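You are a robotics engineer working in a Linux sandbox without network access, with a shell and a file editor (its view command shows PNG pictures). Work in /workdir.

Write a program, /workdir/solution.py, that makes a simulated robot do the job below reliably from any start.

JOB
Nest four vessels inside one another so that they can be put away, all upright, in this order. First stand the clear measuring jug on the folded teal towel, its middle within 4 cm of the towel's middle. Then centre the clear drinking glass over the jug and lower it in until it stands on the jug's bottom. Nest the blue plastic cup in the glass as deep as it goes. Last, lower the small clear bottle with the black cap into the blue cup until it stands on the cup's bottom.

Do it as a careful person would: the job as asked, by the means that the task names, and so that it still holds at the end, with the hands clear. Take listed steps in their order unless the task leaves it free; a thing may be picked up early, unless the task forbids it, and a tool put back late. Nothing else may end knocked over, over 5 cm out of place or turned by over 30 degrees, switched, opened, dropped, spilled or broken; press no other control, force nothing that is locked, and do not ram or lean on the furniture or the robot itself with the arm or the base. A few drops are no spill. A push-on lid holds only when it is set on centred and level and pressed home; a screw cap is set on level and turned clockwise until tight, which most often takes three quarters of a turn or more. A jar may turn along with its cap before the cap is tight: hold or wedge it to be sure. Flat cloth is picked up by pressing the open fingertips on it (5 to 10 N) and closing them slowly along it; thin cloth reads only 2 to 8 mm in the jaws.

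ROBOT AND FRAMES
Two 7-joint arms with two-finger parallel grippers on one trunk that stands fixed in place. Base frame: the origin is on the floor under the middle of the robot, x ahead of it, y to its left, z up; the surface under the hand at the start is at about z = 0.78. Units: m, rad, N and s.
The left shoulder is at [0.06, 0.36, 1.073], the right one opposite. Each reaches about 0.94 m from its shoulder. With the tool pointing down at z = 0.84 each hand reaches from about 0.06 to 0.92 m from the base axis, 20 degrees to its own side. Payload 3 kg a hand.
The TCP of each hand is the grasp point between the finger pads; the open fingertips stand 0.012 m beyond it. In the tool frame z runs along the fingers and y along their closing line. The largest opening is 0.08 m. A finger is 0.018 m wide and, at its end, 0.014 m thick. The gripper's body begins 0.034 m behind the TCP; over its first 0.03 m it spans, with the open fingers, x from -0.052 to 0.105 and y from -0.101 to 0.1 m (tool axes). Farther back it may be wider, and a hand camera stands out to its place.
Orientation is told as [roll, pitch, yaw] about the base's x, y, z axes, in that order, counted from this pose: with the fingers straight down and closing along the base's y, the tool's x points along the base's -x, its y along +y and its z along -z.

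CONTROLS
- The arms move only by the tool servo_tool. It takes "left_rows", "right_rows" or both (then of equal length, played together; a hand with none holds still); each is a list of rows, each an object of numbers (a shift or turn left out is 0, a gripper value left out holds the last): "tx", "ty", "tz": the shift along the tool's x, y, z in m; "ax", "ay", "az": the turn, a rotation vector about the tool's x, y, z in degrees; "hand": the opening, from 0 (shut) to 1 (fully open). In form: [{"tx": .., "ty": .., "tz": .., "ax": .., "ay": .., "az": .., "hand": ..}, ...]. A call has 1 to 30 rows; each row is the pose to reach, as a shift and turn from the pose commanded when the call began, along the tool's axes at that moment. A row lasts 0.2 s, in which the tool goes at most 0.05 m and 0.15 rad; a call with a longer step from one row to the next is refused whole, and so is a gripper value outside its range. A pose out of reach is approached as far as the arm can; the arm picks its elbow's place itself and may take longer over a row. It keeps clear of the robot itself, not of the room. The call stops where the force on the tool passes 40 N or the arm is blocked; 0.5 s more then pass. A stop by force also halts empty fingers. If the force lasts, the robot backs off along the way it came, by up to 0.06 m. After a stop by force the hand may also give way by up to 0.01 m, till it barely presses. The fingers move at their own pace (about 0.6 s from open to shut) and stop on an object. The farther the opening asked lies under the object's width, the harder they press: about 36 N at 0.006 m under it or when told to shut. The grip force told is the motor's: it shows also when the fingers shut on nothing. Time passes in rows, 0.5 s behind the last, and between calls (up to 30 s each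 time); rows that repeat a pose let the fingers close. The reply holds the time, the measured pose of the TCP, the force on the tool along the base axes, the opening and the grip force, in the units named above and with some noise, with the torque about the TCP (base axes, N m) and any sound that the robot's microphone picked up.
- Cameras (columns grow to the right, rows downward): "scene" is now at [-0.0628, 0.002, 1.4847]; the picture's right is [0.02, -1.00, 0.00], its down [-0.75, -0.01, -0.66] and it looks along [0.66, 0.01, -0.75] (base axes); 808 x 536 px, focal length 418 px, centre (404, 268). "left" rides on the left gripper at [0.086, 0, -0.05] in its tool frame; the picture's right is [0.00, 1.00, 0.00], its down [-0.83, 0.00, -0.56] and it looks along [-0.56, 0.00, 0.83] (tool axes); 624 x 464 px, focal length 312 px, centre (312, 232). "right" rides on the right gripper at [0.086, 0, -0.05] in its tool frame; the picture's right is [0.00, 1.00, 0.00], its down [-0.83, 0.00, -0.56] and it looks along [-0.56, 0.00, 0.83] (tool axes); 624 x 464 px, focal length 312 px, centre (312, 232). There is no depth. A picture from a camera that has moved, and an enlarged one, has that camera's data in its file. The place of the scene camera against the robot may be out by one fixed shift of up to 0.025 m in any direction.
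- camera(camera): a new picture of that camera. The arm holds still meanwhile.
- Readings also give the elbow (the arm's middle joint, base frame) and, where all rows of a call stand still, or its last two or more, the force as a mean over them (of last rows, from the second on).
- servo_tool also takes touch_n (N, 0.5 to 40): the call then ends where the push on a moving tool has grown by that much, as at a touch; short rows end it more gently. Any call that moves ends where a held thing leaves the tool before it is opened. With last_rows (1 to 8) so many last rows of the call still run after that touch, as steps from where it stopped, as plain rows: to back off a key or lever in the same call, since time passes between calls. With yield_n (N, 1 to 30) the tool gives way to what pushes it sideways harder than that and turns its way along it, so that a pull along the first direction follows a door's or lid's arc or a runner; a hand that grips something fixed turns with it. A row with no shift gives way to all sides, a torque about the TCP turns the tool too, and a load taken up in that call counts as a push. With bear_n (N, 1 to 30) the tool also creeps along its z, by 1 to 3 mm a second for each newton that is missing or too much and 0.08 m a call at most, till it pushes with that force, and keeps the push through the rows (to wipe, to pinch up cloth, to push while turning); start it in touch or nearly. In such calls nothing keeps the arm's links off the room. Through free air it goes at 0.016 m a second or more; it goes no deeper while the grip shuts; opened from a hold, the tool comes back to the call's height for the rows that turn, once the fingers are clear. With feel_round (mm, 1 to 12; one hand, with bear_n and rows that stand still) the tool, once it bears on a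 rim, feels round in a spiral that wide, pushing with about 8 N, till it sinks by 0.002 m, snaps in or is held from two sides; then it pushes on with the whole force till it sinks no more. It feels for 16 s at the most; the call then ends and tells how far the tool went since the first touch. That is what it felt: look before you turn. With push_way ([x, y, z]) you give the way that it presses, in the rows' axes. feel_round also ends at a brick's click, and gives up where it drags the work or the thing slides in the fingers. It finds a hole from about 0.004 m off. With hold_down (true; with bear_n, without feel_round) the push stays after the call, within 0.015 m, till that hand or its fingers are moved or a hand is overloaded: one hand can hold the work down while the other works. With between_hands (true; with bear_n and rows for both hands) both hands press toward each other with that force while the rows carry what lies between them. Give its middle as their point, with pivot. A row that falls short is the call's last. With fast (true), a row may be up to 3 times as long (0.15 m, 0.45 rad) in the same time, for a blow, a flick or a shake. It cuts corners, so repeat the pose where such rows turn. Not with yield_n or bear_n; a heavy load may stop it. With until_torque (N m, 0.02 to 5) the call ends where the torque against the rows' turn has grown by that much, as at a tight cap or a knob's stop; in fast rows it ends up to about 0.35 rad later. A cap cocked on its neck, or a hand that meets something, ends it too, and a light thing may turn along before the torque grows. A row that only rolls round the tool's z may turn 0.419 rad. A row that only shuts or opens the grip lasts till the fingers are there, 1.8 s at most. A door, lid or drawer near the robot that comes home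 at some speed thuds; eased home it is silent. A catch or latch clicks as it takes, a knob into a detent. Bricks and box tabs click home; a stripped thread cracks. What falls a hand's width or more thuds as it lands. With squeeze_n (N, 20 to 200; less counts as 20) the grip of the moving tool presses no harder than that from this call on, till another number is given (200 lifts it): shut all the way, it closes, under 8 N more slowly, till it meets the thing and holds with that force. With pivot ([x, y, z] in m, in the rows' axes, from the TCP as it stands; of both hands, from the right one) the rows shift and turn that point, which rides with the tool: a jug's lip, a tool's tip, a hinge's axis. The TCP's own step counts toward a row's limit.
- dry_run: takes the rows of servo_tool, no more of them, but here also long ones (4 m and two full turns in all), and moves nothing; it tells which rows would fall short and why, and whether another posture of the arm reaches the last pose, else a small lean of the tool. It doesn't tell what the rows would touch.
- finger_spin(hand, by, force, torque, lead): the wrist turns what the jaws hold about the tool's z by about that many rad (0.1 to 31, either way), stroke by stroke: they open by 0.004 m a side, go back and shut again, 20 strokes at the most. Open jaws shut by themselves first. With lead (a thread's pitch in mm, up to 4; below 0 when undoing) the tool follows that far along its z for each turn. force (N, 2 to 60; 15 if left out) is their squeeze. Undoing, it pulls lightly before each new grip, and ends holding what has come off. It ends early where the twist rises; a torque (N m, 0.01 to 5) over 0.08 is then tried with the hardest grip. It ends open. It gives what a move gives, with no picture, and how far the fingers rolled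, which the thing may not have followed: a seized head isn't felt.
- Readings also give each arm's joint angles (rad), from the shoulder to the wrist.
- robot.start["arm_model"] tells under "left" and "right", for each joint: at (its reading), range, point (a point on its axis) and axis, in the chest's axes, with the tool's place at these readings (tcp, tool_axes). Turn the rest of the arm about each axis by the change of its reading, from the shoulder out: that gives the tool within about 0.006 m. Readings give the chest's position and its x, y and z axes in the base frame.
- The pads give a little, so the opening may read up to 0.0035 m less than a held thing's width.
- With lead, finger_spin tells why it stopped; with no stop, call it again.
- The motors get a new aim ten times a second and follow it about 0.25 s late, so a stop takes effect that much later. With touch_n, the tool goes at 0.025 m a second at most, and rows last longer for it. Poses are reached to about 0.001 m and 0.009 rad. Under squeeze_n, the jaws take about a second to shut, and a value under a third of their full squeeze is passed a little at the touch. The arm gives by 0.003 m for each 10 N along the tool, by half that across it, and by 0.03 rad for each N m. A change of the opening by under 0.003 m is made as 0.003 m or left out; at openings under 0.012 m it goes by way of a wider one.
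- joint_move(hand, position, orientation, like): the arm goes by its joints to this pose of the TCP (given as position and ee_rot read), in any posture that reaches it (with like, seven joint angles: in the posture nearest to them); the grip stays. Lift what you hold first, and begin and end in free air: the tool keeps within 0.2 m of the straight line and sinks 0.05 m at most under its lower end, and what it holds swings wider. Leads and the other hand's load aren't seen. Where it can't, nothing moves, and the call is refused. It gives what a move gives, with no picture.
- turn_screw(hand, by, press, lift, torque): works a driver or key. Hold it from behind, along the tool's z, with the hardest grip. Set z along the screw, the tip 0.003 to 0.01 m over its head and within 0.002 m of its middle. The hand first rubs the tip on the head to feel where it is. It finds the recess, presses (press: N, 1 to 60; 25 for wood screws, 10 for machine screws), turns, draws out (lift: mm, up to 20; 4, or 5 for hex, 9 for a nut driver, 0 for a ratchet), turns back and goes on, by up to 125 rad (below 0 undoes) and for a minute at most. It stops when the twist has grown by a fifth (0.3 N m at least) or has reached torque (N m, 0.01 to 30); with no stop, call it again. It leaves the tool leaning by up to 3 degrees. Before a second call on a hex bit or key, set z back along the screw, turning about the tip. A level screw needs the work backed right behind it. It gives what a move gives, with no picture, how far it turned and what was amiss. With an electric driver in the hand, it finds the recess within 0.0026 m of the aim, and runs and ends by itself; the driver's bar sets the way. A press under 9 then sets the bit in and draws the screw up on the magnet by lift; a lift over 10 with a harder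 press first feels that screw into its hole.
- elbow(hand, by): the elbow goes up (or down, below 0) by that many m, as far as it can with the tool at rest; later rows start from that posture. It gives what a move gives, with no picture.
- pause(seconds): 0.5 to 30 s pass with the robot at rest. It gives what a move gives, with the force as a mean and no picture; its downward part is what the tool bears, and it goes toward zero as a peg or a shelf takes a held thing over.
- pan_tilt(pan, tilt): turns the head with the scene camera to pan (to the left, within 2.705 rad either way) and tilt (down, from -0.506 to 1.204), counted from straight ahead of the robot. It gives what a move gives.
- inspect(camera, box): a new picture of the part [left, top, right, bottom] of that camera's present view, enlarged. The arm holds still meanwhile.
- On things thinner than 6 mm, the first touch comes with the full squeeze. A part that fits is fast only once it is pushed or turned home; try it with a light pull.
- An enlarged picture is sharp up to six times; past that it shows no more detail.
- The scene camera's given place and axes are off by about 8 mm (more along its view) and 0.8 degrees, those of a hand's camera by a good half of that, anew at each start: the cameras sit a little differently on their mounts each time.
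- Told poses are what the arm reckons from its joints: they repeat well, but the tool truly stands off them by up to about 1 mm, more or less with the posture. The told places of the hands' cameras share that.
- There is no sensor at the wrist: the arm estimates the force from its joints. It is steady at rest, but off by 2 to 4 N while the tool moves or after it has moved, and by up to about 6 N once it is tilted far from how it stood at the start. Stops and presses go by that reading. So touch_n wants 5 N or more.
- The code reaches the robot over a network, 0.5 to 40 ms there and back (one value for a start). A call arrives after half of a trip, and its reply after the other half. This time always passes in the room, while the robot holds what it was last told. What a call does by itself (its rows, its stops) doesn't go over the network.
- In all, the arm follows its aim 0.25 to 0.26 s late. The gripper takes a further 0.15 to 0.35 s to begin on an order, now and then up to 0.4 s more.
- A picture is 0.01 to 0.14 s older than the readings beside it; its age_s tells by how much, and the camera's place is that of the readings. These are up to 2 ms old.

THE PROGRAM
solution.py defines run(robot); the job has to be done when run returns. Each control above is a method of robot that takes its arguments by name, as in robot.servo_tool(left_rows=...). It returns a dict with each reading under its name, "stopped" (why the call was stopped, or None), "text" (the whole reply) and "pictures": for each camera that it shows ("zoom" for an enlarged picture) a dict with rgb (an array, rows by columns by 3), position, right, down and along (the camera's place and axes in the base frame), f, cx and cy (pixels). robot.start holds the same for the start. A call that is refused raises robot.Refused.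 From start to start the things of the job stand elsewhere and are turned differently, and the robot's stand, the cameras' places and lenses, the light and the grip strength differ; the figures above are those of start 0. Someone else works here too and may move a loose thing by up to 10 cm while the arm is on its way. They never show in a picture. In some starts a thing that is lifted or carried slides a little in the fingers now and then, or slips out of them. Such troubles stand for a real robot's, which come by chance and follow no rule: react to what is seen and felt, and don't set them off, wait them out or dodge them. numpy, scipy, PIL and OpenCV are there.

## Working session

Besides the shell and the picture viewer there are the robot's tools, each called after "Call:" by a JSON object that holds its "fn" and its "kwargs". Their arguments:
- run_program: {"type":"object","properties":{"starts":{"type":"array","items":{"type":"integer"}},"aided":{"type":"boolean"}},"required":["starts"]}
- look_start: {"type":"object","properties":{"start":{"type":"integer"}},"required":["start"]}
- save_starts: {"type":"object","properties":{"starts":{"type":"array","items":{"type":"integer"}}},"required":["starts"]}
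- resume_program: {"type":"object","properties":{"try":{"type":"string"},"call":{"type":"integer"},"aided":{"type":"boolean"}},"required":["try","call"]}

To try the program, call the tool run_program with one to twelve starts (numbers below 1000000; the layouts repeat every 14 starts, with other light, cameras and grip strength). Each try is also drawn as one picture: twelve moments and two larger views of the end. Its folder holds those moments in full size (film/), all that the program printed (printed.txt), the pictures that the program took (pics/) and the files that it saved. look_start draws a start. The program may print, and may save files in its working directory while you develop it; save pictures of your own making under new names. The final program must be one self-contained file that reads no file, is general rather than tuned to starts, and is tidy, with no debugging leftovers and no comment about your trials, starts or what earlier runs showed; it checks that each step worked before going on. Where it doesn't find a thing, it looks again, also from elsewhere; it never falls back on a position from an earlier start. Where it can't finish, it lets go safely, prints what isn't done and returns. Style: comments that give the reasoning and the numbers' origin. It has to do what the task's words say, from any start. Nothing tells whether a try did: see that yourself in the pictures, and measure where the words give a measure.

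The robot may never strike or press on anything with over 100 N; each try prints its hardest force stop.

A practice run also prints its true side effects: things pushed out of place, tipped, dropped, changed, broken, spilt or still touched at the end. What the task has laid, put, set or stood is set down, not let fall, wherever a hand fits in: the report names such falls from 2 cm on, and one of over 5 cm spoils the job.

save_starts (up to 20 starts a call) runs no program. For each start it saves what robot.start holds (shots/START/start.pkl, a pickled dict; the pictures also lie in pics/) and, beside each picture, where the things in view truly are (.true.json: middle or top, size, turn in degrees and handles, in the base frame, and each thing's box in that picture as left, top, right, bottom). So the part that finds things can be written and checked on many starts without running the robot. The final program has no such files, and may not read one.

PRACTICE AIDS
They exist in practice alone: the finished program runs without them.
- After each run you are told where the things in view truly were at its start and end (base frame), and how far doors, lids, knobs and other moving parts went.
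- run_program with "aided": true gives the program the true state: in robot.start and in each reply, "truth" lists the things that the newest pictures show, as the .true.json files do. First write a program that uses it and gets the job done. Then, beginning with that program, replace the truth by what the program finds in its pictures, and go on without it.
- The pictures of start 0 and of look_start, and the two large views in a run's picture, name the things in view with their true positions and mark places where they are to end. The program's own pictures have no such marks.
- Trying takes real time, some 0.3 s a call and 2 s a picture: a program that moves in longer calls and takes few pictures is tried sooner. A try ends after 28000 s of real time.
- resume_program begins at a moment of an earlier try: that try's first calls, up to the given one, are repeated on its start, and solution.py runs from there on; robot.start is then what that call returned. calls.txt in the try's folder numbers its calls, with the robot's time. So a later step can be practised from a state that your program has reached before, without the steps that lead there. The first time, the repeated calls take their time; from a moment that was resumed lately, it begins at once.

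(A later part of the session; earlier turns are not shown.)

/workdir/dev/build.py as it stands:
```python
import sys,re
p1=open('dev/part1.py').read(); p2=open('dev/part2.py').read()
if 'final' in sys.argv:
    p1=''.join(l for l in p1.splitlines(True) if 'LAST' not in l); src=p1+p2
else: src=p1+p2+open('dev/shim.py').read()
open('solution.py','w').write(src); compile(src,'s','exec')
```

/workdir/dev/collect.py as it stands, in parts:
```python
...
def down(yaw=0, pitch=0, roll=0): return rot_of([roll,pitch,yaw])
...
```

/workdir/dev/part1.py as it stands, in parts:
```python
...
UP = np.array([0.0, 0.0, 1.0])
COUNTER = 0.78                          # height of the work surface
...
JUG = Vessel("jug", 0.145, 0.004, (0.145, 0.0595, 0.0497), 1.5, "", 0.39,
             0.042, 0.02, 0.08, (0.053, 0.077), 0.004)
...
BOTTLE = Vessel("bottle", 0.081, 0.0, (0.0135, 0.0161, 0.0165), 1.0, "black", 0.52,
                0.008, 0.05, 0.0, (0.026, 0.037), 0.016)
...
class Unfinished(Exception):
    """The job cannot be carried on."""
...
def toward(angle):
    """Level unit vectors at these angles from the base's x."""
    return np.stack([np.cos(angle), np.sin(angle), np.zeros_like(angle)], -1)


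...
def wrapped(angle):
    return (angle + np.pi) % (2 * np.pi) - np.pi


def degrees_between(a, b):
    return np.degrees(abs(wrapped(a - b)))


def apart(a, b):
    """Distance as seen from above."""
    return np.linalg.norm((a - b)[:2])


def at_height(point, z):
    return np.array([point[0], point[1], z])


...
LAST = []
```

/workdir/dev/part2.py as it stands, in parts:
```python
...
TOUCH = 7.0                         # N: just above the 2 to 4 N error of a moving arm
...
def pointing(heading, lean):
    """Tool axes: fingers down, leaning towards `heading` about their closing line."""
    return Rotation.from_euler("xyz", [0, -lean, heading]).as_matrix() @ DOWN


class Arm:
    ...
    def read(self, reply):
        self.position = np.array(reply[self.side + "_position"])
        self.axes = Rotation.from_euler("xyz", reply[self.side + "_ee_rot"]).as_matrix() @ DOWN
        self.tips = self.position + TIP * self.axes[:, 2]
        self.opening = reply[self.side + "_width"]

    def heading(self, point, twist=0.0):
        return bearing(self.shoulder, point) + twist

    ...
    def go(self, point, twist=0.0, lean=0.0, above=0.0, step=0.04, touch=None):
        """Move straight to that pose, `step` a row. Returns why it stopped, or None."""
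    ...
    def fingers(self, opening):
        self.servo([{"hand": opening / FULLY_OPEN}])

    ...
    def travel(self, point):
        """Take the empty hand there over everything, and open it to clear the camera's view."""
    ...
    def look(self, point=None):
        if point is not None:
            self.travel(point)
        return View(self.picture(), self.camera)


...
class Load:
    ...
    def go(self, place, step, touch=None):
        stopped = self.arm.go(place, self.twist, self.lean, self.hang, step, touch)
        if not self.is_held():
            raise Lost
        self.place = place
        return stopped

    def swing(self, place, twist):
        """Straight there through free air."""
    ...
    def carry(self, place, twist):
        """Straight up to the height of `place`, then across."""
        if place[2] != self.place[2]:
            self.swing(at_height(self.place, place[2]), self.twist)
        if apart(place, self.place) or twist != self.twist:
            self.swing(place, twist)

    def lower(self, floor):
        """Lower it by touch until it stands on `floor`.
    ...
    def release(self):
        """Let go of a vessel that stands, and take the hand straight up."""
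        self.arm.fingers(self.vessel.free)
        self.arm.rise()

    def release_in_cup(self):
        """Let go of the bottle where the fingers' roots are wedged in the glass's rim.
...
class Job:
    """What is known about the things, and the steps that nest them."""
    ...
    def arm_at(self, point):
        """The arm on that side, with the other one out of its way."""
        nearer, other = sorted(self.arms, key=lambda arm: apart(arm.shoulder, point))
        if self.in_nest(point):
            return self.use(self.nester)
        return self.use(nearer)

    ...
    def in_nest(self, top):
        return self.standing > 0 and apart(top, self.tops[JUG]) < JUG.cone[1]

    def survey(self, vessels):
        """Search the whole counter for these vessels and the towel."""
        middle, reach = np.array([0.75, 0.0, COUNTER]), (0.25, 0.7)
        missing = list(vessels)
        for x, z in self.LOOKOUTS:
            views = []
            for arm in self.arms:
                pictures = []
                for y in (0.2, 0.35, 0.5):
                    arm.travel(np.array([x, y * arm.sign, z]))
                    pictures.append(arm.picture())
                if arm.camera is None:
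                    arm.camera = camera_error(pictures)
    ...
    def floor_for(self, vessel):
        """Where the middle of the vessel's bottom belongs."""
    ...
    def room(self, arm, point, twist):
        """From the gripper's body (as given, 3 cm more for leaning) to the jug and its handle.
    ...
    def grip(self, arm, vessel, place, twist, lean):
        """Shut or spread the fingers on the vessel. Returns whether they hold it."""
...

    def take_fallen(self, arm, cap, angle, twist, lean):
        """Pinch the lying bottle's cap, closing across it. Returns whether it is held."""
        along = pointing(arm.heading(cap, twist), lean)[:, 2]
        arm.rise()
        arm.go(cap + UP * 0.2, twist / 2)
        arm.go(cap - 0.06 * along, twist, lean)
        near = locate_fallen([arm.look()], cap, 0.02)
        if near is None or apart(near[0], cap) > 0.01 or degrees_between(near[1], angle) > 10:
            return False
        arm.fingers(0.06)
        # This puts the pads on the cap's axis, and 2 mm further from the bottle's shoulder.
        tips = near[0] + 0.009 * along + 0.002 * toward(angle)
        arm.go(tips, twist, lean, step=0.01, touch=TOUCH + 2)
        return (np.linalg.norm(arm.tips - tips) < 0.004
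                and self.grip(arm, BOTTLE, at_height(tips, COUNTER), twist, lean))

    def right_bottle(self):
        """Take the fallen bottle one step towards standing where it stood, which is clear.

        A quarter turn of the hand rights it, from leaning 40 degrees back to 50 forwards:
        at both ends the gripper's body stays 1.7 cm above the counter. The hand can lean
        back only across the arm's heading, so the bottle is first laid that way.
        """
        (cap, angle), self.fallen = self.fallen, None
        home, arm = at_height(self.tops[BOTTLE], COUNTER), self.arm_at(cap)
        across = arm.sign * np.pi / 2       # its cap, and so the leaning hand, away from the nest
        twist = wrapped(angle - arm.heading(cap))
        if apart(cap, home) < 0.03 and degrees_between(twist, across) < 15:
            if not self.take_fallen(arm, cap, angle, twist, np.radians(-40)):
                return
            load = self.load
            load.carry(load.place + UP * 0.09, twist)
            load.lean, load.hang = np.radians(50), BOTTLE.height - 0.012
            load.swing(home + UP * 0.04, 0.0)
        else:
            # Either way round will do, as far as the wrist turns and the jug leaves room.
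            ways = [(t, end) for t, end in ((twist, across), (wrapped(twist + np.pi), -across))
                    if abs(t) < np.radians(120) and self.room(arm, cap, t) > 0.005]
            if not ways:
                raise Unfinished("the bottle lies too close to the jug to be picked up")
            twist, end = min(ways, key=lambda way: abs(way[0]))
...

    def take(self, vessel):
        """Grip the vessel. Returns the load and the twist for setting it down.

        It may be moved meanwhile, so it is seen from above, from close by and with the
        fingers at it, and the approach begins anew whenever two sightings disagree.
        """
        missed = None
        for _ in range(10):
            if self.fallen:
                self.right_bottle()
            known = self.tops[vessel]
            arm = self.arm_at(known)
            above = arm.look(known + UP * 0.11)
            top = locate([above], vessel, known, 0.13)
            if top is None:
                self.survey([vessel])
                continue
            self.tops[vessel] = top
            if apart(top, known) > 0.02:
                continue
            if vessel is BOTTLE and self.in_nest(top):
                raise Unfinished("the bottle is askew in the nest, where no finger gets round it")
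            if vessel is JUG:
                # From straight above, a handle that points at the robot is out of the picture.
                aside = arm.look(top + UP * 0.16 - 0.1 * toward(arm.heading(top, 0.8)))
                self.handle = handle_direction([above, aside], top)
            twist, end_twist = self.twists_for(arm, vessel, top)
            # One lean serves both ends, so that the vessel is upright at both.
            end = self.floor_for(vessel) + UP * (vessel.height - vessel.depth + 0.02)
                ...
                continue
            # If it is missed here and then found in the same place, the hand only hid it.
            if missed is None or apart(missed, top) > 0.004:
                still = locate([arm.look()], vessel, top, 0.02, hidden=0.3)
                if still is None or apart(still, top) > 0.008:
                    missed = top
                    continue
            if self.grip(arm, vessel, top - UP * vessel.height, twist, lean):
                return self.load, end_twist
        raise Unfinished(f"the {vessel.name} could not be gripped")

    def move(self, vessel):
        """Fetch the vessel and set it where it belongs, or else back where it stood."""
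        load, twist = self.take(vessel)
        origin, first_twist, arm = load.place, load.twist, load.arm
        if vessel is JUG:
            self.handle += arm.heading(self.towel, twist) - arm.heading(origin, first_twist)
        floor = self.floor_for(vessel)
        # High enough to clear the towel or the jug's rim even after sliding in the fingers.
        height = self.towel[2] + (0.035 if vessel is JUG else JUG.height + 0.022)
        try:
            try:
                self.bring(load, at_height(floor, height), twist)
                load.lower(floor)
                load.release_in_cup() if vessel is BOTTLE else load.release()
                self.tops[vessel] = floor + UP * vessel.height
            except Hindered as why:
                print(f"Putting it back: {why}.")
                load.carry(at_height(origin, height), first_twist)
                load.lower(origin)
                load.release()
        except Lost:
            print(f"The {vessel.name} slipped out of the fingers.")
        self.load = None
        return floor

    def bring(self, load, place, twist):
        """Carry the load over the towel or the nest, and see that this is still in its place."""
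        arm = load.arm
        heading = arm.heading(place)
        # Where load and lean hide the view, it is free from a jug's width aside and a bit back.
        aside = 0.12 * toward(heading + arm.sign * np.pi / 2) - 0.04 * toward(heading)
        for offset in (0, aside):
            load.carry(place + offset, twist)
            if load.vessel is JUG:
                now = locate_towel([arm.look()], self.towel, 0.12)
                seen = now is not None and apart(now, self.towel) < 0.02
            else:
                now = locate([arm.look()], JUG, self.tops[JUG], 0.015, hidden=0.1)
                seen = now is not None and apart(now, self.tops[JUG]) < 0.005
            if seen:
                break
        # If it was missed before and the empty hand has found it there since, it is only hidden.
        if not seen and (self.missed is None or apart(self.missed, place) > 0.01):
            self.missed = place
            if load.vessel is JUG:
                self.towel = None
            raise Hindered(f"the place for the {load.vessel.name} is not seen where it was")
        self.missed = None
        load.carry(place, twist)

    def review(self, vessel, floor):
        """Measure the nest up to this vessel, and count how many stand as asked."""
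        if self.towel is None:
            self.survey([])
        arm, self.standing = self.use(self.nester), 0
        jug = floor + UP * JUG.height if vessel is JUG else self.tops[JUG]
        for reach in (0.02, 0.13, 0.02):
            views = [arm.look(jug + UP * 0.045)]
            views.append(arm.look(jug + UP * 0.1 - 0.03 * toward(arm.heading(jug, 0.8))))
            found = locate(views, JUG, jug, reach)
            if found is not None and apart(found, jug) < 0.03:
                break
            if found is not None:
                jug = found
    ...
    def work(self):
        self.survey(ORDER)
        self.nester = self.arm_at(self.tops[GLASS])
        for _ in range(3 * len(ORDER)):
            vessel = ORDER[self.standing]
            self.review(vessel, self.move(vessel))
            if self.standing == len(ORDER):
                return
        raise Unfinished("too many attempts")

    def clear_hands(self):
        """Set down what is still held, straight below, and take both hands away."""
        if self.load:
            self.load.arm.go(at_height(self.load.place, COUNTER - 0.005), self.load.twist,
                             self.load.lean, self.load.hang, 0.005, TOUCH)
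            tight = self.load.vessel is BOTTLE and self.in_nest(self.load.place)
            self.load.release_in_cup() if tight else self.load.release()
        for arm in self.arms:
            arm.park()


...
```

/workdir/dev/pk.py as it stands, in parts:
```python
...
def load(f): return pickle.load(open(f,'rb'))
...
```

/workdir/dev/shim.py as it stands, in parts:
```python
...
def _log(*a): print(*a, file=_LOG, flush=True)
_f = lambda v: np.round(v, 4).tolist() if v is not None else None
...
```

```bash
cd /workdir && cat dev/part1.py
```

```text
"""Nest a measuring jug, a glass, a cup and a bottle on a folded towel.

The jug and the glass are wider than the jaws, and the cup has to vanish inside the
glass, so these three are held from within by spreading the fingers. That also centres
them on the hand. The bottle is pinched by its cap.

Everything is found with the hand cameras, by matching each vessel's known outline to
the edges in the pictures. Every vessel is looked at again just before it is taken, is
lowered by touch, and is measured where it stands before the next one is fetched.
"""
from copy import copy
from dataclasses import dataclass, replace

import cv2
import numpy as np
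from scipy.optimize import least_squares
from scipy.spatial.transform import Rotation

UP = np.array([0.0, 0.0, 1.0])
COUNTER = 0.78                          # height of the work surface
TOWEL_SIZE = (0.238, 0.176, 0.055)      # length, width and thickness as it lies folded


@dataclass(frozen=True)
class Vessel:
    """A vessel's measures (m), how it looks and how it is held."""
    name: str
    height: float
    floor: float        # thickness of its bottom
    cone: tuple         # the part that is matched: length from the top, top and low radius
    flanks: float       # weight of flanks and foot against the rim
    colour: str         # of its top as seen from above; "" for clear things
    match: float        # least score: midway between a true outline and marble or clutter
    depth: float        # how far the fingertips go below its top
    free: float         # opening at which the fingers pass without touching it
    grip: float         # opening asked for: about 9 mm past the wall for a full grip
    held: tuple         # openings that read while it is in the hand
    gap: float          # it counts as set down this near to the floor under it


# The jug is held by the fingers' wide roots, 4 mm short of the gripper's body. Glass and
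# cup are held shallow enough for those roots to stay clear of the glass's rim. With the
# bottle, the roots meet that rim about 12 mm before it stands: no hand fits in any deeper.
JUG = Vessel("jug", 0.145, 0.004, (0.145, 0.0595, 0.0497), 1.5, "", 0.39,
             0.042, 0.02, 0.08, (0.053, 0.077), 0.004)
GLASS = Vessel("glass", 0.130, 0.011, (0.130, 0.043, 0.0316), 1.0, "", 0.46,
               0.016, 0.015, 0.056, (0.044, 0.0545), 0.004)
CUP = Vessel("cup", 0.100, 0.004, (0.100, 0.0357, 0.0285), 0.0, "blue", 0.55,
             0.009, 0.015, 0.042, (0.030, 0.0405), 0.006)
BOTTLE = Vessel("bottle", 0.081, 0.0, (0.0135, 0.0161, 0.0165), 1.0, "black", 0.52,
                0.008, 0.05, 0.0, (0.026, 0.037), 0.016)
ORDER = (JUG, GLASS, CUP, BOTTLE)

# A fallen bottle is matched by its cap and by its body, which begins 29 mm below the top.
# Seen from the side, their flanks are the sharpest edges.
BODY_RADIUS = 0.024
FALLEN_PARTS = ((0.0, replace(BOTTLE, colour="", flanks=2.0)),
                (0.029, replace(BOTTLE, colour="", flanks=5.0, cone=(0.052, BODY_RADIUS, BODY_RADIUS))))
FALLEN_MATCH = 0.48

# The jug's handle is two bars of oval section. Their ends, as (out from the axis, up from
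# the rim), and the oval's half width and half thickness. The spout lies opposite.
HANDLE_BARS = (((0.063, -0.011), (0.088, -0.011)), ((0.0954, -0.035), (0.093, -0.100)))
HANDLE_OVAL = (0.0112, 0.006)
HANDLE_OUT, SPOUT_OUT = 0.101, 0.072


class Unfinished(Exception):
    """The job cannot be carried on."""


# ---------------------------------------------------------------------------- geometry

def turn(vector):
    return Rotation.from_rotvec(vector).as_matrix()


def toward(angle):
    """Level unit vectors at these angles from the base's x."""
    return np.stack([np.cos(angle), np.sin(angle), np.zeros_like(angle)], -1)


def bearing(start, end):
    return np.arctan2(end[1] - start[1], end[0] - start[0])


def wrapped(angle):
    return (angle + np.pi) % (2 * np.pi) - np.pi


def degrees_between(a, b):
    return np.degrees(abs(wrapped(a - b)))


def apart(a, b):
    """Distance as seen from above."""
    return np.linalg.norm((a - b)[:2])


def at_height(point, z):
    return np.array([point[0], point[1], z])


def span(reach, step):
    count = round(reach / step)
    return np.arange(-count, count + 1) * step


def grid(*axes):
    return np.stack(np.meshgrid(*axes, indexing="ij"), -1).reshape(-1, len(axes))


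# ------------------------------------------------------------------------------ vision

# The hand camera's told mount in the tool frame: place, and right / down / along as columns.
MOUNT_PLACE = np.array([0.0863, 0.0, -0.050])
MOUNT_AXES = Rotation.from_matrix(
    [[0, -0.8269, -0.5623], [1, 0, 0], [0, -0.5623, 0.8269]]).as_matrix()

# The four straight edges that the camera sees of a black finger pad: from, to, and the way
# out of the pad. Tool axes, with y counted from the pad's gripping face.
PAD_EDGES = np.array([
    [(0.0092, 0.003, 0.0094), (0.0092, 0.008, 0.0094), (0, 0, 1)],
    [(0.0092, 0.0094, 0.007), (0.0093, 0.0094, -0.004), (0, 1, 0)],
    [(0.0065, 0.008, -0.0062), (-0.0055, 0.0079, -0.0063), (0, 1, 0)],
    [(-0.0072, 0.002, -0.0063), (-0.0072, 0.007, -0.0063), (-1, 0, 0)]])
FULLY_OPEN = 0.08


def sample(image, pixels):
    """Interpolated values at an array of (column, row); 0 outside the image."""
    flat = pixels.reshape(-1, 2).astype(np.float32)
    block = np.resize(flat, (len(flat) // 1024 + 1, 1024, 2))      # remap wants short sides
    values = cv2.remap(image, block, None, cv2.INTER_LINEAR).reshape(-1, *image.shape[2:])
    return values[:len(flat)].reshape(*pixels.shape[:-1], *image.shape[2:])


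def camera_error(pictures):
    """How a hand camera truly sits: shift and turn in its own axes, or None if unsure.

    The mount may be a centimetre off, and the fingers fit the cup with under 2 mm to spare.
    Fitting the camera to its own open finger pads ties the pictures to the fingertips.
    """
    lens = pictures[0]
    greys = [cv2.GaussianBlur(p["rgb"].astype(np.float32).mean(2), (0, 0), 0.8) for p in pictures]
    edges = np.linspace(PAD_EDGES[:, 0], PAD_EDGES[:, 1], 10, axis=1) + [0, FULLY_OPEN / 2, 0]
    points = np.concatenate([edges, edges * [1, -1, 1]])
    outward = np.concatenate([PAD_EDGES[:, 2:], PAD_EDGES[:, 2:] * [1, -1, 1]])

    def pixels(shift, rotation=(0, 0, 0), of=points):
        seen = ((of - MOUNT_PLACE) @ MOUNT_AXES - shift) @ turn(rotation)
        return seen[..., :2] / seen[..., 2:] * lens["f"] + [lens["cx"] - 0.5, lens["cy"] - 0.5]

    told = pixels(0)
    along = told[:, -1:] - told[:, :1]
    normal = along[..., ::-1] * [-1, 1] / np.linalg.norm(along, axis=-1, keepdims=True)
    side = np.sum((pixels(0, of=points + 0.001 * outward) - told) * normal, -1, keepdims=True)
    normal = normal * np.sign(side)

    # First the shift at which the pads are darkest against what lies 2.5 px outside them.
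    shifts = grid(span(0.009, 0.00075), span(0.012, 0.00075), span(0.021, 0.0015))
    tried, step = pixels(shifts[:, None, None], of=points[:, ::3]), 2.5 * normal[:, ::3]
    contrast = np.mean([
        np.clip(np.log((sample(grey, tried + step) + 10) / (sample(grey, tried - step) + 10)),
                -0.5, 0.5).mean((1, 2)) for grey in greys], 0)
    error = np.r_[shifts[contrast.argmax()], 0, 0, 0]

    # Then snap to the steepest rise across each edge and fit shift and turn to those points.
    for reach in (4, 2):
        steps, now = span(reach, 0.1), pixels(error[:3], error[3:])
        lines, step = now[:, :, None] + normal[:, :, None] * steps[:, None], 0.7 * normal[:, :, None]
        rise = np.array([sample(grey, lines + step) - sample(grey, lines - step) for grey in greys])
        found, clear = now + normal * steps[rise.argmax(-1)][..., None], rise.max(-1) > 6

        def misses(trial):
            return np.sum((pixels(trial[:3], trial[3:]) - found) * normal, -1)[clear]

        # The turn is known to be about 0.006 rad at most, which steadies the fit.
        error = least_squares(lambda trial: np.r_[misses(trial), trial[3:] / 0.006], error,
                              loss="soft_l1", f_scale=0.3, x_scale=1e-3).x
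    good = contrast.max() > 0.3 and clear.mean() > 0.6 and np.median(abs(misses(error))) < 0.6
    return error if good else None


class View:
    """A picture with its camera's corrected pose, its edge directions and colour masks."""

    def __init__(self, picture, error):
        axes = np.transpose([picture["right"], picture["down"], picture["along"]])
        told = Rotation.from_matrix(axes).as_matrix()
        self.place = picture["position"] + told @ error[:3]
        self.axes = told @ turn(error[3:])
        self.focal = picture["f"]
        self.centre = np.array([picture["cx"], picture["cy"]]) - 0.5
        rgb = cv2.GaussianBlur(picture["rgb"].astype(np.float32), (0, 0), 1.0)

        # Clear plastic shows only a few grey levels, so an edge counts by its direction
        # (as cos and sin of twice its angle), in full once it is well above the grain.
        light = np.log(rgb + 25)
        gx, gy = cv2.Sobel(light, -1, 1, 0), cv2.Sobel(light, -1, 0, 1)
        xx, xy, yy = (gx * gx).mean(2), (gx * gy).mean(2), (gy * gy).mean(2)
        scale = xx + yy + 4 * np.median(xx + yy) + 1e-5
        self.edges = np.dstack([(xx - yy) / scale, 2 * xy / scale, np.ones_like(xx)])

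        # The bright half of a picture is mostly white marble: it gives the colour cast.
        grey = rgb.mean(2)
        white = np.median(rgb[grey >= np.median(grey)], axis=0)
        r, g, b = np.moveaxis((rgb + 3) / (white + 3), 2, 0)
        masks = {"teal": (g + b > 2.24 * r) & (b > 0.9 * g) & (b < 1.14 * g),
                 "blue": (b > 1.5 * r) & (b > 1.3 * g),
                 "black": (g < 0.65) & (b < 1.4 * r)}
        self.masks = {name: mask.astype(np.float32) for name, mask in masks.items()}

    def turned(self, rotation):
        """The same picture in a world that is turned about its origin."""
        other = copy(self)
        other.place, other.axes = rotation @ self.place, rotation @ self.axes
        return other

    def pixels(self, points):
        seen = (points - self.place) @ self.axes
        return seen[..., :2] / np.maximum(seen[..., 2:], 0.005) * self.focal + self.centre

    def support(self, points, tangents):
        """For points of a curve: is there an edge along it (-1 to 1), and are they in view."""
        at = self.pixels(points)
        du, dv = np.moveaxis(self.pixels(points + 0.001 * tangents) - at, -1, 0)
        cos, sin, in_view = np.moveaxis(sample(self.edges, at), -1, 0)
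        return (cos * (dv * dv - du * du) - sin * 2 * du * dv) / (du * du + dv * dv + 1e-9), in_view


def outline(view, vessel, tops, count):
    """Points and tangents of the outline for each of these top middles.

    It is the rim, the near arc of the foot and the two flanks along which the view grazes.
    """
    length, rim, foot = vessel.cone
    away = view.place - tops
    radius_at_camera = rim + (rim - foot) / length * away[:, 2:]
    distance = np.linalg.norm(away[:, :2], axis=1, keepdims=True)
    graze = np.arccos(np.clip(radius_at_camera / (distance + 1e-9), -1, 1))
    few = count // 4
    ring, flank = np.arange(count) * 2 * np.pi / count, np.linspace(0.1, 0.9, few)
    angles = np.concatenate([ring + 0 * graze, graze * np.linspace(-1, 1, few),
                             graze + 0 * flank, -graze + 0 * flank], 1)
    out = toward(np.arctan2(away[:, 1:2], away[:, :1]) + angles)
    wall = out * (foot - rim) - UP * length
    points = tops[:, None] + out * rim + wall * np.r_[0 * ring, np.ones(few), flank, flank][:, None]
    return points, np.concatenate([np.cross(UP, out[:, :-2 * few]), wall[:, -2 * few:] / length], 1)


def scores(views, vessel, tops, count):
    """How well the vessel, upright with its top at each of these places, explains the views."""
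    if len(tops) > 3000:
        return np.concatenate([scores(views, vessel, half, count) for half in np.array_split(tops, 2)])
    weights = np.r_[np.ones(count), np.full(count // 4 * 3, vessel.flanks)]
    inside = tops[:, None] + 0.7 * vessel.cone[1] * toward(np.arange(8) * np.pi / 4)
    total = seen = coloured = 0.0
    for view in views:
        support, in_view = view.support(*outline(view, vessel, tops, count))
        total, seen = total + support @ weights, seen + in_view @ weights
        if vessel.colour:
            share = sample(view.masks[vessel.colour], view.pixels(inside)).mean(1)
            coloured = np.maximum(coloured, share)
    # A sliver at a picture's border must not score as well as a whole outline.
    score = total / np.maximum(seen, 0.6 * min(len(views), 3) * weights.sum())
    return score * (np.minimum(coloured / 0.4, 1) if vessel.colour else 1)


def peak(places, values):
    """Middle of the best values: a rim has two close edges, which flatten the maximum."""
    weights = np.maximum(values - 0.75 * values.max(), 0) ** 2 + 1e-12
    return weights @ places / weights.sum()


def locate(views, vessel, around, reach, rise=0.0, hidden=0.0):
    """The middle of the vessel's top, or None if the views don't show it.

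    It is sought within `reach` (one value, or x and y) and `rise` of `around`.
    `hidden` is the share of its outline that the hand or its load may cover.
    """
    # Steps of 3 px at the vessel's distance cannot jump over an edge.
    step = 3 * min(np.linalg.norm(v.place - around) / v.focal for v in views)
    reach_x, reach_y = np.broadcast_to(reach, 2)
    tops = around + grid(span(reach_x, step), span(reach_y, step), span(rise, 2 * step))
    best = tops[scores(views, vessel, tops, 24).argmax()]
    # Height is hardest to tell along the line of sight, so the fine search runs along it.
    sight = (views[0].place - best) / (views[0].place - best)[2]
    fine = grid(span(1.7 * step, step / 4), span(1.7 * step, step / 4),
                span(5 * step if rise else 0, step / 2))
    tops = best + fine * [1, 1, 0] + fine[:, 2:] * sight
    values = scores(views, vessel, tops, 96)
    LAST[:] = [values.max()]
    return peak(tops, values) if values.max() > vessel.match * (1 - hidden) else None


def locate_fallen(views, around, reach):
    """For the bottle lying on the counter: its cap's middle and the way that points, or None."""
    step = 3 * min(np.linalg.norm(v.place - around) / v.focal for v in views)
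    reach_x, reach_y = np.broadcast_to(reach, 2)
    caps = at_height(around, COUNTER + BODY_RADIUS) + grid(span(reach_x, step), span(reach_y, step), [0])
    # Only black spots of about the cap's size are worth trying in every direction.
    rings = caps[:, None, None] + np.array([0.005, 0.028])[:, None, None] * toward(np.arange(6.0))
    black = sum(sample(view.masks["black"], view.pixels(rings)) for view in views).mean(2)
    caps = caps[np.argsort(black[:, 1] - black[:, 0])[:600]]

    def best(caps, angles, count):
        values = np.zeros((len(angles), len(caps)))
        for row, angle in zip(values, angles):
            stand = turn(np.cross(toward(angle), UP) * np.pi / 2)
            upright, tops = [view.turned(stand) for view in views], caps @ stand.T + UP * BOTTLE.cone[0] / 2
            row += np.mean([scores(upright, part, tops - UP * down, count)
                            for down, part in FALLEN_PARTS], 0)
        i, k = np.unravel_index(values.argmax(), values.shape)
        return caps[k], angles[i], values.max()

    cap, angle, _ = best(caps, np.radians(np.arange(0, 360, 6)), 24)
    cap, angle, value = best(cap + grid(span(1.5 * step, step / 3), span(1.5 * step, step / 3), [0]),
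                             angle + np.radians(span(6, 1)), 64)
    LAST[:] = [value, cap, angle]
    return (cap, angle) if value > FALLEN_MATCH else None


def handle_direction(views, top):
    """The angle at which the jug's handle stands out."""
    angles = np.radians(np.arange(0.0, 360.0))
    out = toward(angles)[:, None]
    across, score = np.cross(UP, out), 0
    wide, thick = HANDLE_OVAL
    for ends in HANDLE_BARS:
        line = np.linspace(*ends, 10)
        points = top + out * line[:, :1] + UP * line[:, 1:]
        along = (points[:, -1:] - points[:, :1]) / np.linalg.norm(line[-1] - line[0])
        flat = np.cross(along, across)
        for view in views:
            # The bar's outline is where its oval reaches farthest across the line of sight.
            normal = np.cross(along, points - view.place)
            a, b = wide * np.sum(normal * across, -1), thick * np.sum(normal * flat, -1)
            way = np.arctan2(b, a)[..., None]
            edge = wide * np.cos(way) * across + thick * np.sin(way) * flat
            for side in (1, -1):
                score = score + view.support(points + side * edge, along)[0].sum(1)
    return angles[score.argmax()]


def locate_towel(views, around, reach):
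    """The middle of the towel's top, or None: where a rectangle of its size covers most teal."""
    cell = 0.003
    length, width, thickness = TOWEL_SIZE
    xs, ys = (span(r + 0.15, cell) for r in np.broadcast_to(reach, 2))
    # On the level of half its thickness, its near and far sides stand out equally.
    places = (at_height(around, COUNTER + thickness / 2) + grid(xs, ys, [0])).reshape(len(xs), -1, 3)
    votes = [sample(2 * view.masks["teal"] - 1, view.pixels(places)) for view in views]
    teal = np.sum(votes, 0) / np.maximum(np.sum(np.abs(votes), 0), 1)
    teal = cv2.GaussianBlur(teal, (0, 0), 0.008 / cell)
    x, y = np.meshgrid(span(0.15, cell), span(0.15, cell), indexing="ij")
    cover = -1
    for angle in np.radians(np.arange(0, 180, 4)):
        box = ((abs(x * np.cos(angle) + y * np.sin(angle)) < length / 2)
               & (abs(y * np.cos(angle) - x * np.sin(angle)) < width / 2)).astype(np.float32)
        cover = np.maximum(cover, cv2.filter2D(teal, -1, box / box.sum(), borderType=cv2.BORDER_CONSTANT))
    LAST[:] = [cover.max()]
    if cover.max() < 0.45:
        return None
    return at_height(places[cover > cover.max() - 0.01].mean(0), COUNTER + thickness)
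LAST = []
```

```bash
cd /workdir && cat dev/exp1.py && cat dev/sum.py && cat dev/last.py && cat runs/014_start23/log.txt | tail -40
```

```text
import pickle
T = {}
N = [0]
def shot(arm, name):
    r = arm.robot.camera(camera=arm.side); t = r['truth']
    for x in (t['things'] if isinstance(t, dict) else t): T[x['name']] = x
    N[0] += 1
    pickle.dump(dict(pic=r['pictures'][arm.side], truth=dict(T), side=arm.side), open(f'{N[0]:02d}_{name}.pkl', 'wb'))
    b, c = np.array(T['travel bottle']['centre']), np.array(T['travel bottle cap']['centre'])
    _log('     ', name, b, c, 'tilt', T['travel bottle']['tilt'])
    return c, bearing(b, c)
wrap = lambda a: (a + np.pi) % (2 * np.pi) - np.pi
def run(robot):
    arm = Arm(robot, 'right'); home = np.array([0.66, -0.35, 0.78])
    go = arm.go
    def guarded(*a, **k):
        st = go(*a, **k); assert not st or k.get('touch'), st; return st
    arm.go = guarded
    arm.go(home + UP * 0.11); arm.go(home + UP * 0.085, 0, np.radians(45), step=0.02)
    arm.fingers(0.06); robot.pause(seconds=3); arm.rise()
    def views():
        for y in (0.2, 0.35, 0.5):
            arm.travel(np.array([0.62, -y, 1.16])); cap, u = shot(arm, 'survey')
        arm.go(cap + UP * 0.16); cap, u = shot(arm, 'above')
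        assert cap[2] < 0.81 and apart(cap, home) < 0.2
        return cap, u
    for target, u2 in ((home + [0.08, 0.08, 0], 0.1), (home + [-0.04, -0.1, 0], 3.0), (home + [0.1, -0.05, 0], 2.2), (home, np.pi / 2)):
        cap, u = views()
        t0 = (u - arm.heading(cap) + np.pi / 2) % np.pi - np.pi / 2
        arm.go(cap + UP * 0.06, t0); shot(arm, 'hover')
        arm.fingers(0.06)
        arm.go(cap - UP * 0.01 + 0.002 * toward(u), t0, step=0.01, touch=9); arm.fingers(0)
        arm.go(cap + UP * 0.03, t0, step=0.02); shot(arm, 'held')
        t1 = wrap(arm.heading(cap, t0) + u2 - u - arm.heading(target))
        if abs(t1) > 2.1: t1 = np.sign(t1) * 2.1
        arm.go(target + UP * 0.054, 0.0)
        arm.go(target + UP * 0.054, t1)
        arm.go(target + UP * 0.004, t1, step=0.004, touch=7); arm.fingers(0.06); shot(arm, 'laid')
        arm.go(target + UP * 0.12, t1); arm.go(target + UP * 0.2)
    cap, u = views()
    t0 = wrap(u - arm.heading(cap)); lean = np.radians(-40)
    z = pointing(u, lean)[:, 2]
    arm.go(cap - 0.06 * z, t0, lean); shot(arm, 'tilted'); arm.fingers(0.06)
    arm.go(cap + 0.009 * z + 0.002 * toward(u), t0, lean, step=0.01, touch=9); arm.fingers(0); shot(arm, 'tiltheld')
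    arm.go(home + UP * 0.11, t0, lean, step=0.02); shot(arm, 'lifted')
    arm.go(home + UP * 0.11, 0, lean + np.pi / 2); shot(arm, 'upright')
    arm.go(home + UP * 0.06, 0, lean + np.pi / 2, step=0.004, touch=7); shot(arm, 'down')
    arm.fingers(0.06); arm.rise(); arm.travel(home + UP * 0.2); shot(arm, 'end')
"""Compact digest of run logs: touches, misses, low scores."""
import sys,re,glob
for d in sys.argv[1:]:
    L=open(d+'/log.txt').read().splitlines(); out=[]; sc={}
    for l in L:
        m=re.match(r'(\w+) go \[(.*?)\] tw (\S+) lean (\S+)/(\S+) err \[(.*?)\] tipz (\S+) w (\S+) F \[(.*?)\] t (\S+) ?(.*)',l)
        if m:
            if m[11].strip(): out.append('%s@%s w%s l%s%s'%(m[10][:-2],m[7][1:],m[8][3:],m[5].split('.')[0],'' if 'changed by' in m[11] else ' !'+m[11][-38:]))
            elif max(abs(float(x)) for x in m[6].split(','))>5: out.append('%s SHORT[%s]'%(m[10],m[6]))
        m=re.match(r'   see (\w+) .*?(None|\[.*\]) score (\S+)',l)
        if m:
            if m[2]=='None': out.append('MISS %s %s'%(m[1],m[3]))
            else: sc.setdefault(m[1],[]).append(float(m[3]))
        m=re.match(r'\w+ fingers (\S+) tipz (\S+) -> (\S+)',l)
        if m and 0.93<float(m[2])<0.95 and 0.03<float(m[1])<0.045: out.append('rel %s>%s'%(m[2][1:],m[3][3:]))
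    print(d[5:],' | '.join(out),'|| min',{k:min(v) for k,v in sc.items()})
import sys,glob,cv2,numpy as np
g=[]
for d in sys.argv[1:]:
    fs=sorted(f for f in glob.glob(d+'/pics/*.png') if 'scene' not in f)
    im=cv2.imread(fs[-2])[20:380,132:492].copy(); cv2.putText(im,d.split('/')[-1],(5,18),0,0.6,(0,0,255),2); g.append(im)
while len(g)%5: g.append(np.zeros_like(g[0]))
cv2.imwrite('/tmp/m1.png',np.vstack([np.hstack(g[k:k+5]) for k in range(0,len(g),5)]))
   picture left
left go [0.62, 0.35, 1.16] tw 0 lean 0.0/0.0 err [0.5, -0.5, 0.0] tipz 1.1600 w 0.0802 F [1.2, 2.5, -0.8] t 146.8 
   picture left
left go [0.62, 0.5, 1.16] tw 0 lean 0.0/0.0 err [0.2, 0.3, 0.3] tipz 1.1603 w 0.0802 F [1.3, 0.5, -0.7] t 148.1 
   picture left
right go [0.62, -0.2, 1.16] tw 0 lean 0.0/0.0 err [0.1, 0.3, -0.1] tipz 1.1599 w 0.0802 F [-0.3, -1.3, 0.4] t 150.0 
   picture right
right go [0.62, -0.35, 1.16] tw 0 lean 0.0/0.0 err [-0.1, 0.4, 0.2] tipz 1.1602 w 0.0802 F [-1.2, 0.4, 1.2] t 151.4 
   picture right
right go [0.62, -0.5, 1.16] tw 0 lean 0.0/0.0 err [0.1, 0.2, 1.1] tipz 1.1611 w 0.0802 F [1.2, 0.7, 1.3] t 152.7 
   picture right
   see bottle 6 (0.25, 0.7) None score 0.34
left go [0.52, 0.2, 1.22] tw 0 lean 0.0/0.0 err [1.1, 0.3, -2.2] tipz 1.2178 w 0.0802 F [0.6, 1.6, -2.9] t 157.1 
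   picture left
left go [0.52, 0.35, 1.22] tw 0 lean 0.0/0.0 err [-0.3, 0.4, 0.0] tipz 1.2200 w 0.0802 F [0.6, 0.3, -2.4] t 158.4 
   picture left
left go [0.52, 0.5, 1.22] tw 0 lean 0.0/0.0 err [-0.3, -1.4, 0.5] tipz 1.2205 w 0.0802 F [0.7, 0.6, -2.4] t 160.5 
   picture left
right go [0.52, -0.2, 1.22] tw 0 lean 0.0/0.0 err [0.9, 1.2, -1.1] tipz 1.2189 w 0.0802 F [0.8, -0.9, 0.3] t 162.9 
   picture right
right go [0.52, -0.35, 1.22] tw 0 lean 0.0/0.0 err [0.4, 0.1, -0.2] tipz 1.2198 w 0.0802 F [0.2, -0.3, 0.0] t 165.0 
   picture right
right go [0.52, -0.5, 1.22] tw 0 lean 0.0/0.0 err [0.1, -0.5, -0.3] tipz 1.2197 w 0.0802 F [1.1, 0.8, 0.1] t 166.3 
   picture right
   see bottle 6 (0.25, 0.7) None score 0.37
left go [0.7, 0.2, 1.12] tw 0 lean 0.0/0.0 err [0.8, 0.4, -0.5] tipz 1.1195 w 0.0802 F [-0.5, 2.4, -1.9] t 169.8 
   picture left
left go [0.7, 0.35, 1.12] tw 0 lean 0.0/0.0 err [-0.4, 0.7, -0.7] tipz 1.1193 w 0.0802 F [1.2, 0.7, -1.0] t 171.3 
   picture left
left go [0.7, 0.5, 1.12] tw 0 lean 0.0/0.0 err [-0.1, -0.9, -0.2] tipz 1.1198 w 0.0802 F [2.5, 0.3, -1.7] t 172.6 
   picture left
right go [0.7, -0.2, 1.12] tw 0 lean 0.0/0.0 err [-0.1, -1.5, -1.2] tipz 1.1188 w 0.0802 F [0.3, -0.9, 1.5] t 176.0 
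   picture right
right go [0.7, -0.35, 1.12] tw 0 lean 0.0/0.0 err [-0.4, 1.1, 0.3] tipz 1.1203 w 0.0802 F [0.6, 0.4, 0.3] t 178.1 
   picture right
right go [0.7, -0.5, 1.12] tw 0 lean 0.0/0.0 err [-0.5, -0.3, -0.5] tipz 1.1195 w 0.0802 F [0.1, -0.7, 1.1] t 179.6 
   picture right
   see bottle 6 (0.25, 0.7) None score 0.28
left go [0.55, 0.42, 1.18] tw 0 lean 0.0/0.0 err [0.4, 1.3, -0.3] tipz 1.1797 w 0.0802 F [1.0, 1.4, -0.5] t 183.5 
right go [0.55, -0.42, 1.18] tw 0 lean 0.0/0.0 err [0.2, 0.0, 0.2] tipz 1.1802 w 0.0802 F [-0.7, -0.2, 1.8] t 185.7 
```

```bash
cd /workdir && cp dev/part2.py dev/part2_before_refactor.py && python3 - <<'EOF'
s=open('dev/part2.py').read()
a=s.index('    def take_fallen(self'); b=s.index('    def take(self, vessel):')
s=s[:a]+'''    def take_fallen(self, arm, cap, angle, twist, lean):
        """Pinch the lying bottle's cap, closing across it. Returns whether it is held."""
        along = pointing(arm.heading(cap, twist), lean)[:, 2]
        arm.travel(cap)
        arm.go(cap + UP * 0.15, twist)
        arm.go(cap - 0.06 * along, twist, lean)
        near = locate_fallen([arm.look()], cap, 0.025)
        if near is None or apart(near[0], cap) > 0.02 or degrees_between(near[1], angle) > 15:
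            return False
        cap, twist = near[0], twist + wrapped(near[1] - angle)
        along = pointing(arm.heading(cap, twist), lean)[:, 2]
        arm.go(cap - 0.04 * along, twist, lean)
        # This puts the pads on the cap's axis, and 2 mm further from the bottle's shoulder.
        tips = cap + 0.009 * along + 0.002 * toward(near[1])
        arm.fingers(0.06)
        arm.go(tips, twist, lean, step=0.01, touch=TOUCH + 2)
        return (np.linalg.norm(arm.tips - tips) < 0.004
                and self.grip(arm, BOTTLE, at_height(tips, COUNTER), twist, lean))

    def right_bottle(self, cap, angle):
        """Stand the fallen bottle up again where it stood, since that place is clear.

        A quarter turn of the hand rights it, from leaning 40 degrees back to 50 forwards:
        at both ends the gripper's body stays 1.7 cm above the counter. The hand can lean
        back only across the arm's heading, so the bottle is first laid that way.
        """
        home, arm = at_height(self.tops[BOTTLE], COUNTER), self.arm_at(cap)
        across = arm.sign * np.pi / 2       # its cap, and so the leaning hand, away from the nest
        twist = wrapped(angle - arm.heading(cap))
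        if apart(cap, home) > 0.03 or degrees_between(twist, across) > 15:
            # Either way round will do, as far as the wrist turns and the jug leaves room.
            ways = [(t, end) for t, end in ((twist, across), (wrapped(twist + np.pi), -across))
                    if abs(t) < np.radians(120) and self.room(arm, cap, t) > 0.005]
            if not ways:
                raise Unfinished("the bottle lies too close to the jug to be picked up")
            twist, end = min(ways, key=lambda way: abs(way[0]))
            if not self.take_fallen(arm, cap, angle, twist, 0.0):
                return
            self.load.carry(home + UP * 0.07, 0.0)
            self.load.swing(self.load.place, end)
            self.set_down(home)
            cap, twist = at_height(home, cap[2]), across
        if self.take_fallen(arm, cap, arm.heading(cap, twist), twist, np.radians(-40)):
            self.load.carry(self.load.place + UP * 0.09, self.load.twist)
            self.load.lean, self.load.hang = np.radians(50), BOTTLE.height - 0.012
            self.load.swing(home + UP * 0.04, 0.0)
            self.set_down(home)

'''+s[b:]
s=s.replace('''            if self.fallen:
                self.right_bottle()
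            known''','''            known''')
s=s.replace('''                self.survey([vessel])
                continue
            self.tops[vessel] = top
''','''                self.survey([vessel])
                if self.fallen:
                    self.right_bottle(*self.fallen)
                continue
            self.tops[vessel] = top
''')
s=s.replace('''        missing = list(vessels)
        for x, z''','''        missing, self.fallen = list(vessels), None
        for x, z''')
a=s.index('    def move(self, vessel):'); b=s.index('    def bring(self')
s=s[:a]+'''    def set_down(self, floor):
        self.load.lower(floor)
        self.let_go()

    def let_go(self):
        if self.load.vessel is BOTTLE and self.in_nest(self.load.place):
            self.load.release_in_cup()
        else:
            self.load.release()
        self.load = None

    def move(self, vessel):
        """Fetch the vessel and set it where it belongs, or else back where it stood."""
        twist = self.take(vessel)
        origin, first_twist, arm = self.load.place, self.load.twist, self.load.arm
        if vessel is JUG:
            self.handle += arm.heading(self.towel, twist) - arm.heading(origin, first_twist)
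        floor = self.floor_for(vessel)
        # High enough to clear the towel or the jug's rim even after sliding in the fingers.
        height = self.towel[2] + (0.035 if vessel is JUG else JUG.height + 0.022)
        try:
            self.bring(self.load, at_height(floor, height), twist)
            self.set_down(floor)
            self.tops[vessel] = floor + UP * vessel.height
        except Hindered as why:
            print(f"Putting it back: {why}.")
            self.load.carry(at_height(origin, height), first_twist)
            self.set_down(origin)

'''+s[b:]
s=s.replace('"""Grip the vessel. Returns the load and the twist for setting it down.','"""Grip the vessel. Returns the hand\'s twist for setting it down.')
s=s.replace('return self.load, end_twist','return end_twist')
s=s.replace('def review(self, vessel, floor):','def review(self, vessel):')
s=s.replace('jug = floor + UP * JUG.height if vessel is JUG else self.tops[JUG]','jug = self.floor_for(JUG) + UP * JUG.height if vessel is JUG else self.tops[JUG]')
s=s.replace('''            self.review(vessel, self.move(vessel))
''','''            try:
                self.move(vessel)
            except Lost:
                print(f"The {vessel.name} slipped out of the fingers.")
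                self.load = None
            self.review(vessel)
''')
s=s.replace('''            tight = self.load.vessel is BOTTLE and self.in_nest(self.load.place)
            self.load.release_in_cup() if tight else self.load.release()
''','''            self.let_go()
''')
open('dev/part2.py','w').write(s)

sh=open('dev/shim.py').read()
sh+='''_fallen = locate_fallen
def locate_fallen(*a):
    r = _fallen(*a); _log('   see fallen', len(a[0]), _f(LAST[1]) if r else None, '%.0f' % np.degrees(LAST[2]), 'score %.2f' % LAST[0]); return r
'''
open('dev/shim.py','w').write(sh)
open('dev/drop.py','w').write('''
# ---- development only: tip the bottle over once, to exercise the recovery ----
_bring, _DROPPED = Job.bring, []
def _b(self, load, place, twist):
    if load.vessel is BOTTLE and not _DROPPED:
        _DROPPED.append(1); arm = load.arm
        rng = np.random.default_rng(int(abs(load.place[0]) * 1e6))
        tw = rng.uniform(-1.5, 1.5); ln = np.radians(45 if abs(tw) < 1.1 else rng.choice([-35, 45]))
        _log('DROP tw %.0f lean %.0f' % (np.degrees(tw), np.degrees(ln)))
        arm.go(load.place + UP * 0.12, tw); arm.go(load.place + UP * 0.088, tw, ln, step=0.02)
        arm.fingers(0.06); arm.robot.pause(seconds=2); arm.go(arm.tips + UP * 0.06, tw, ln); arm.fingers(0)
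        raise Lost
    return _bring(self, load, place, twist)
Job.bring = _b
''')
open('dev/build.py','w').write('''import sys,re
p1=open('dev/part1.py').read(); p2=open('dev/part2.py').read()
if 'final' in sys.argv:
    p1=''.join(l for l in p1.splitlines(True) if 'LAST' not in l); src=p1+p2
else: src=p1+p2+open('dev/shim.py').read()
if 'drop' in sys.argv: src+=open('dev/drop.py').read()
open('solution.py','w').write(src); compile(src,'s','exec')
''')
EOF
python3 dev/build.py drop && grep -n "fallen" dev/part2.py
```

```text
219:        self.fallen = None      # cap and direction of the bottle, while it lies on its side
241:        missing, self.fallen = list(vessels), None
261:                self.fallen = locate_fallen(views, middle, reach)
262:                missing = [] if self.fallen else missing
314:    def take_fallen(self, arm, cap, angle, twist, lean):
320:        near = locate_fallen([arm.look()], cap, 0.025)
334:        """Stand the fallen bottle up again where it stood, since that place is clear.
350:            if not self.take_fallen(arm, cap, angle, twist, 0.0):
356:        if self.take_fallen(arm, cap, arm.heading(cap, twist), twist, np.radians(-40)):
376:                if self.fallen:
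377:                    self.right_bottle(*self.fallen)
```

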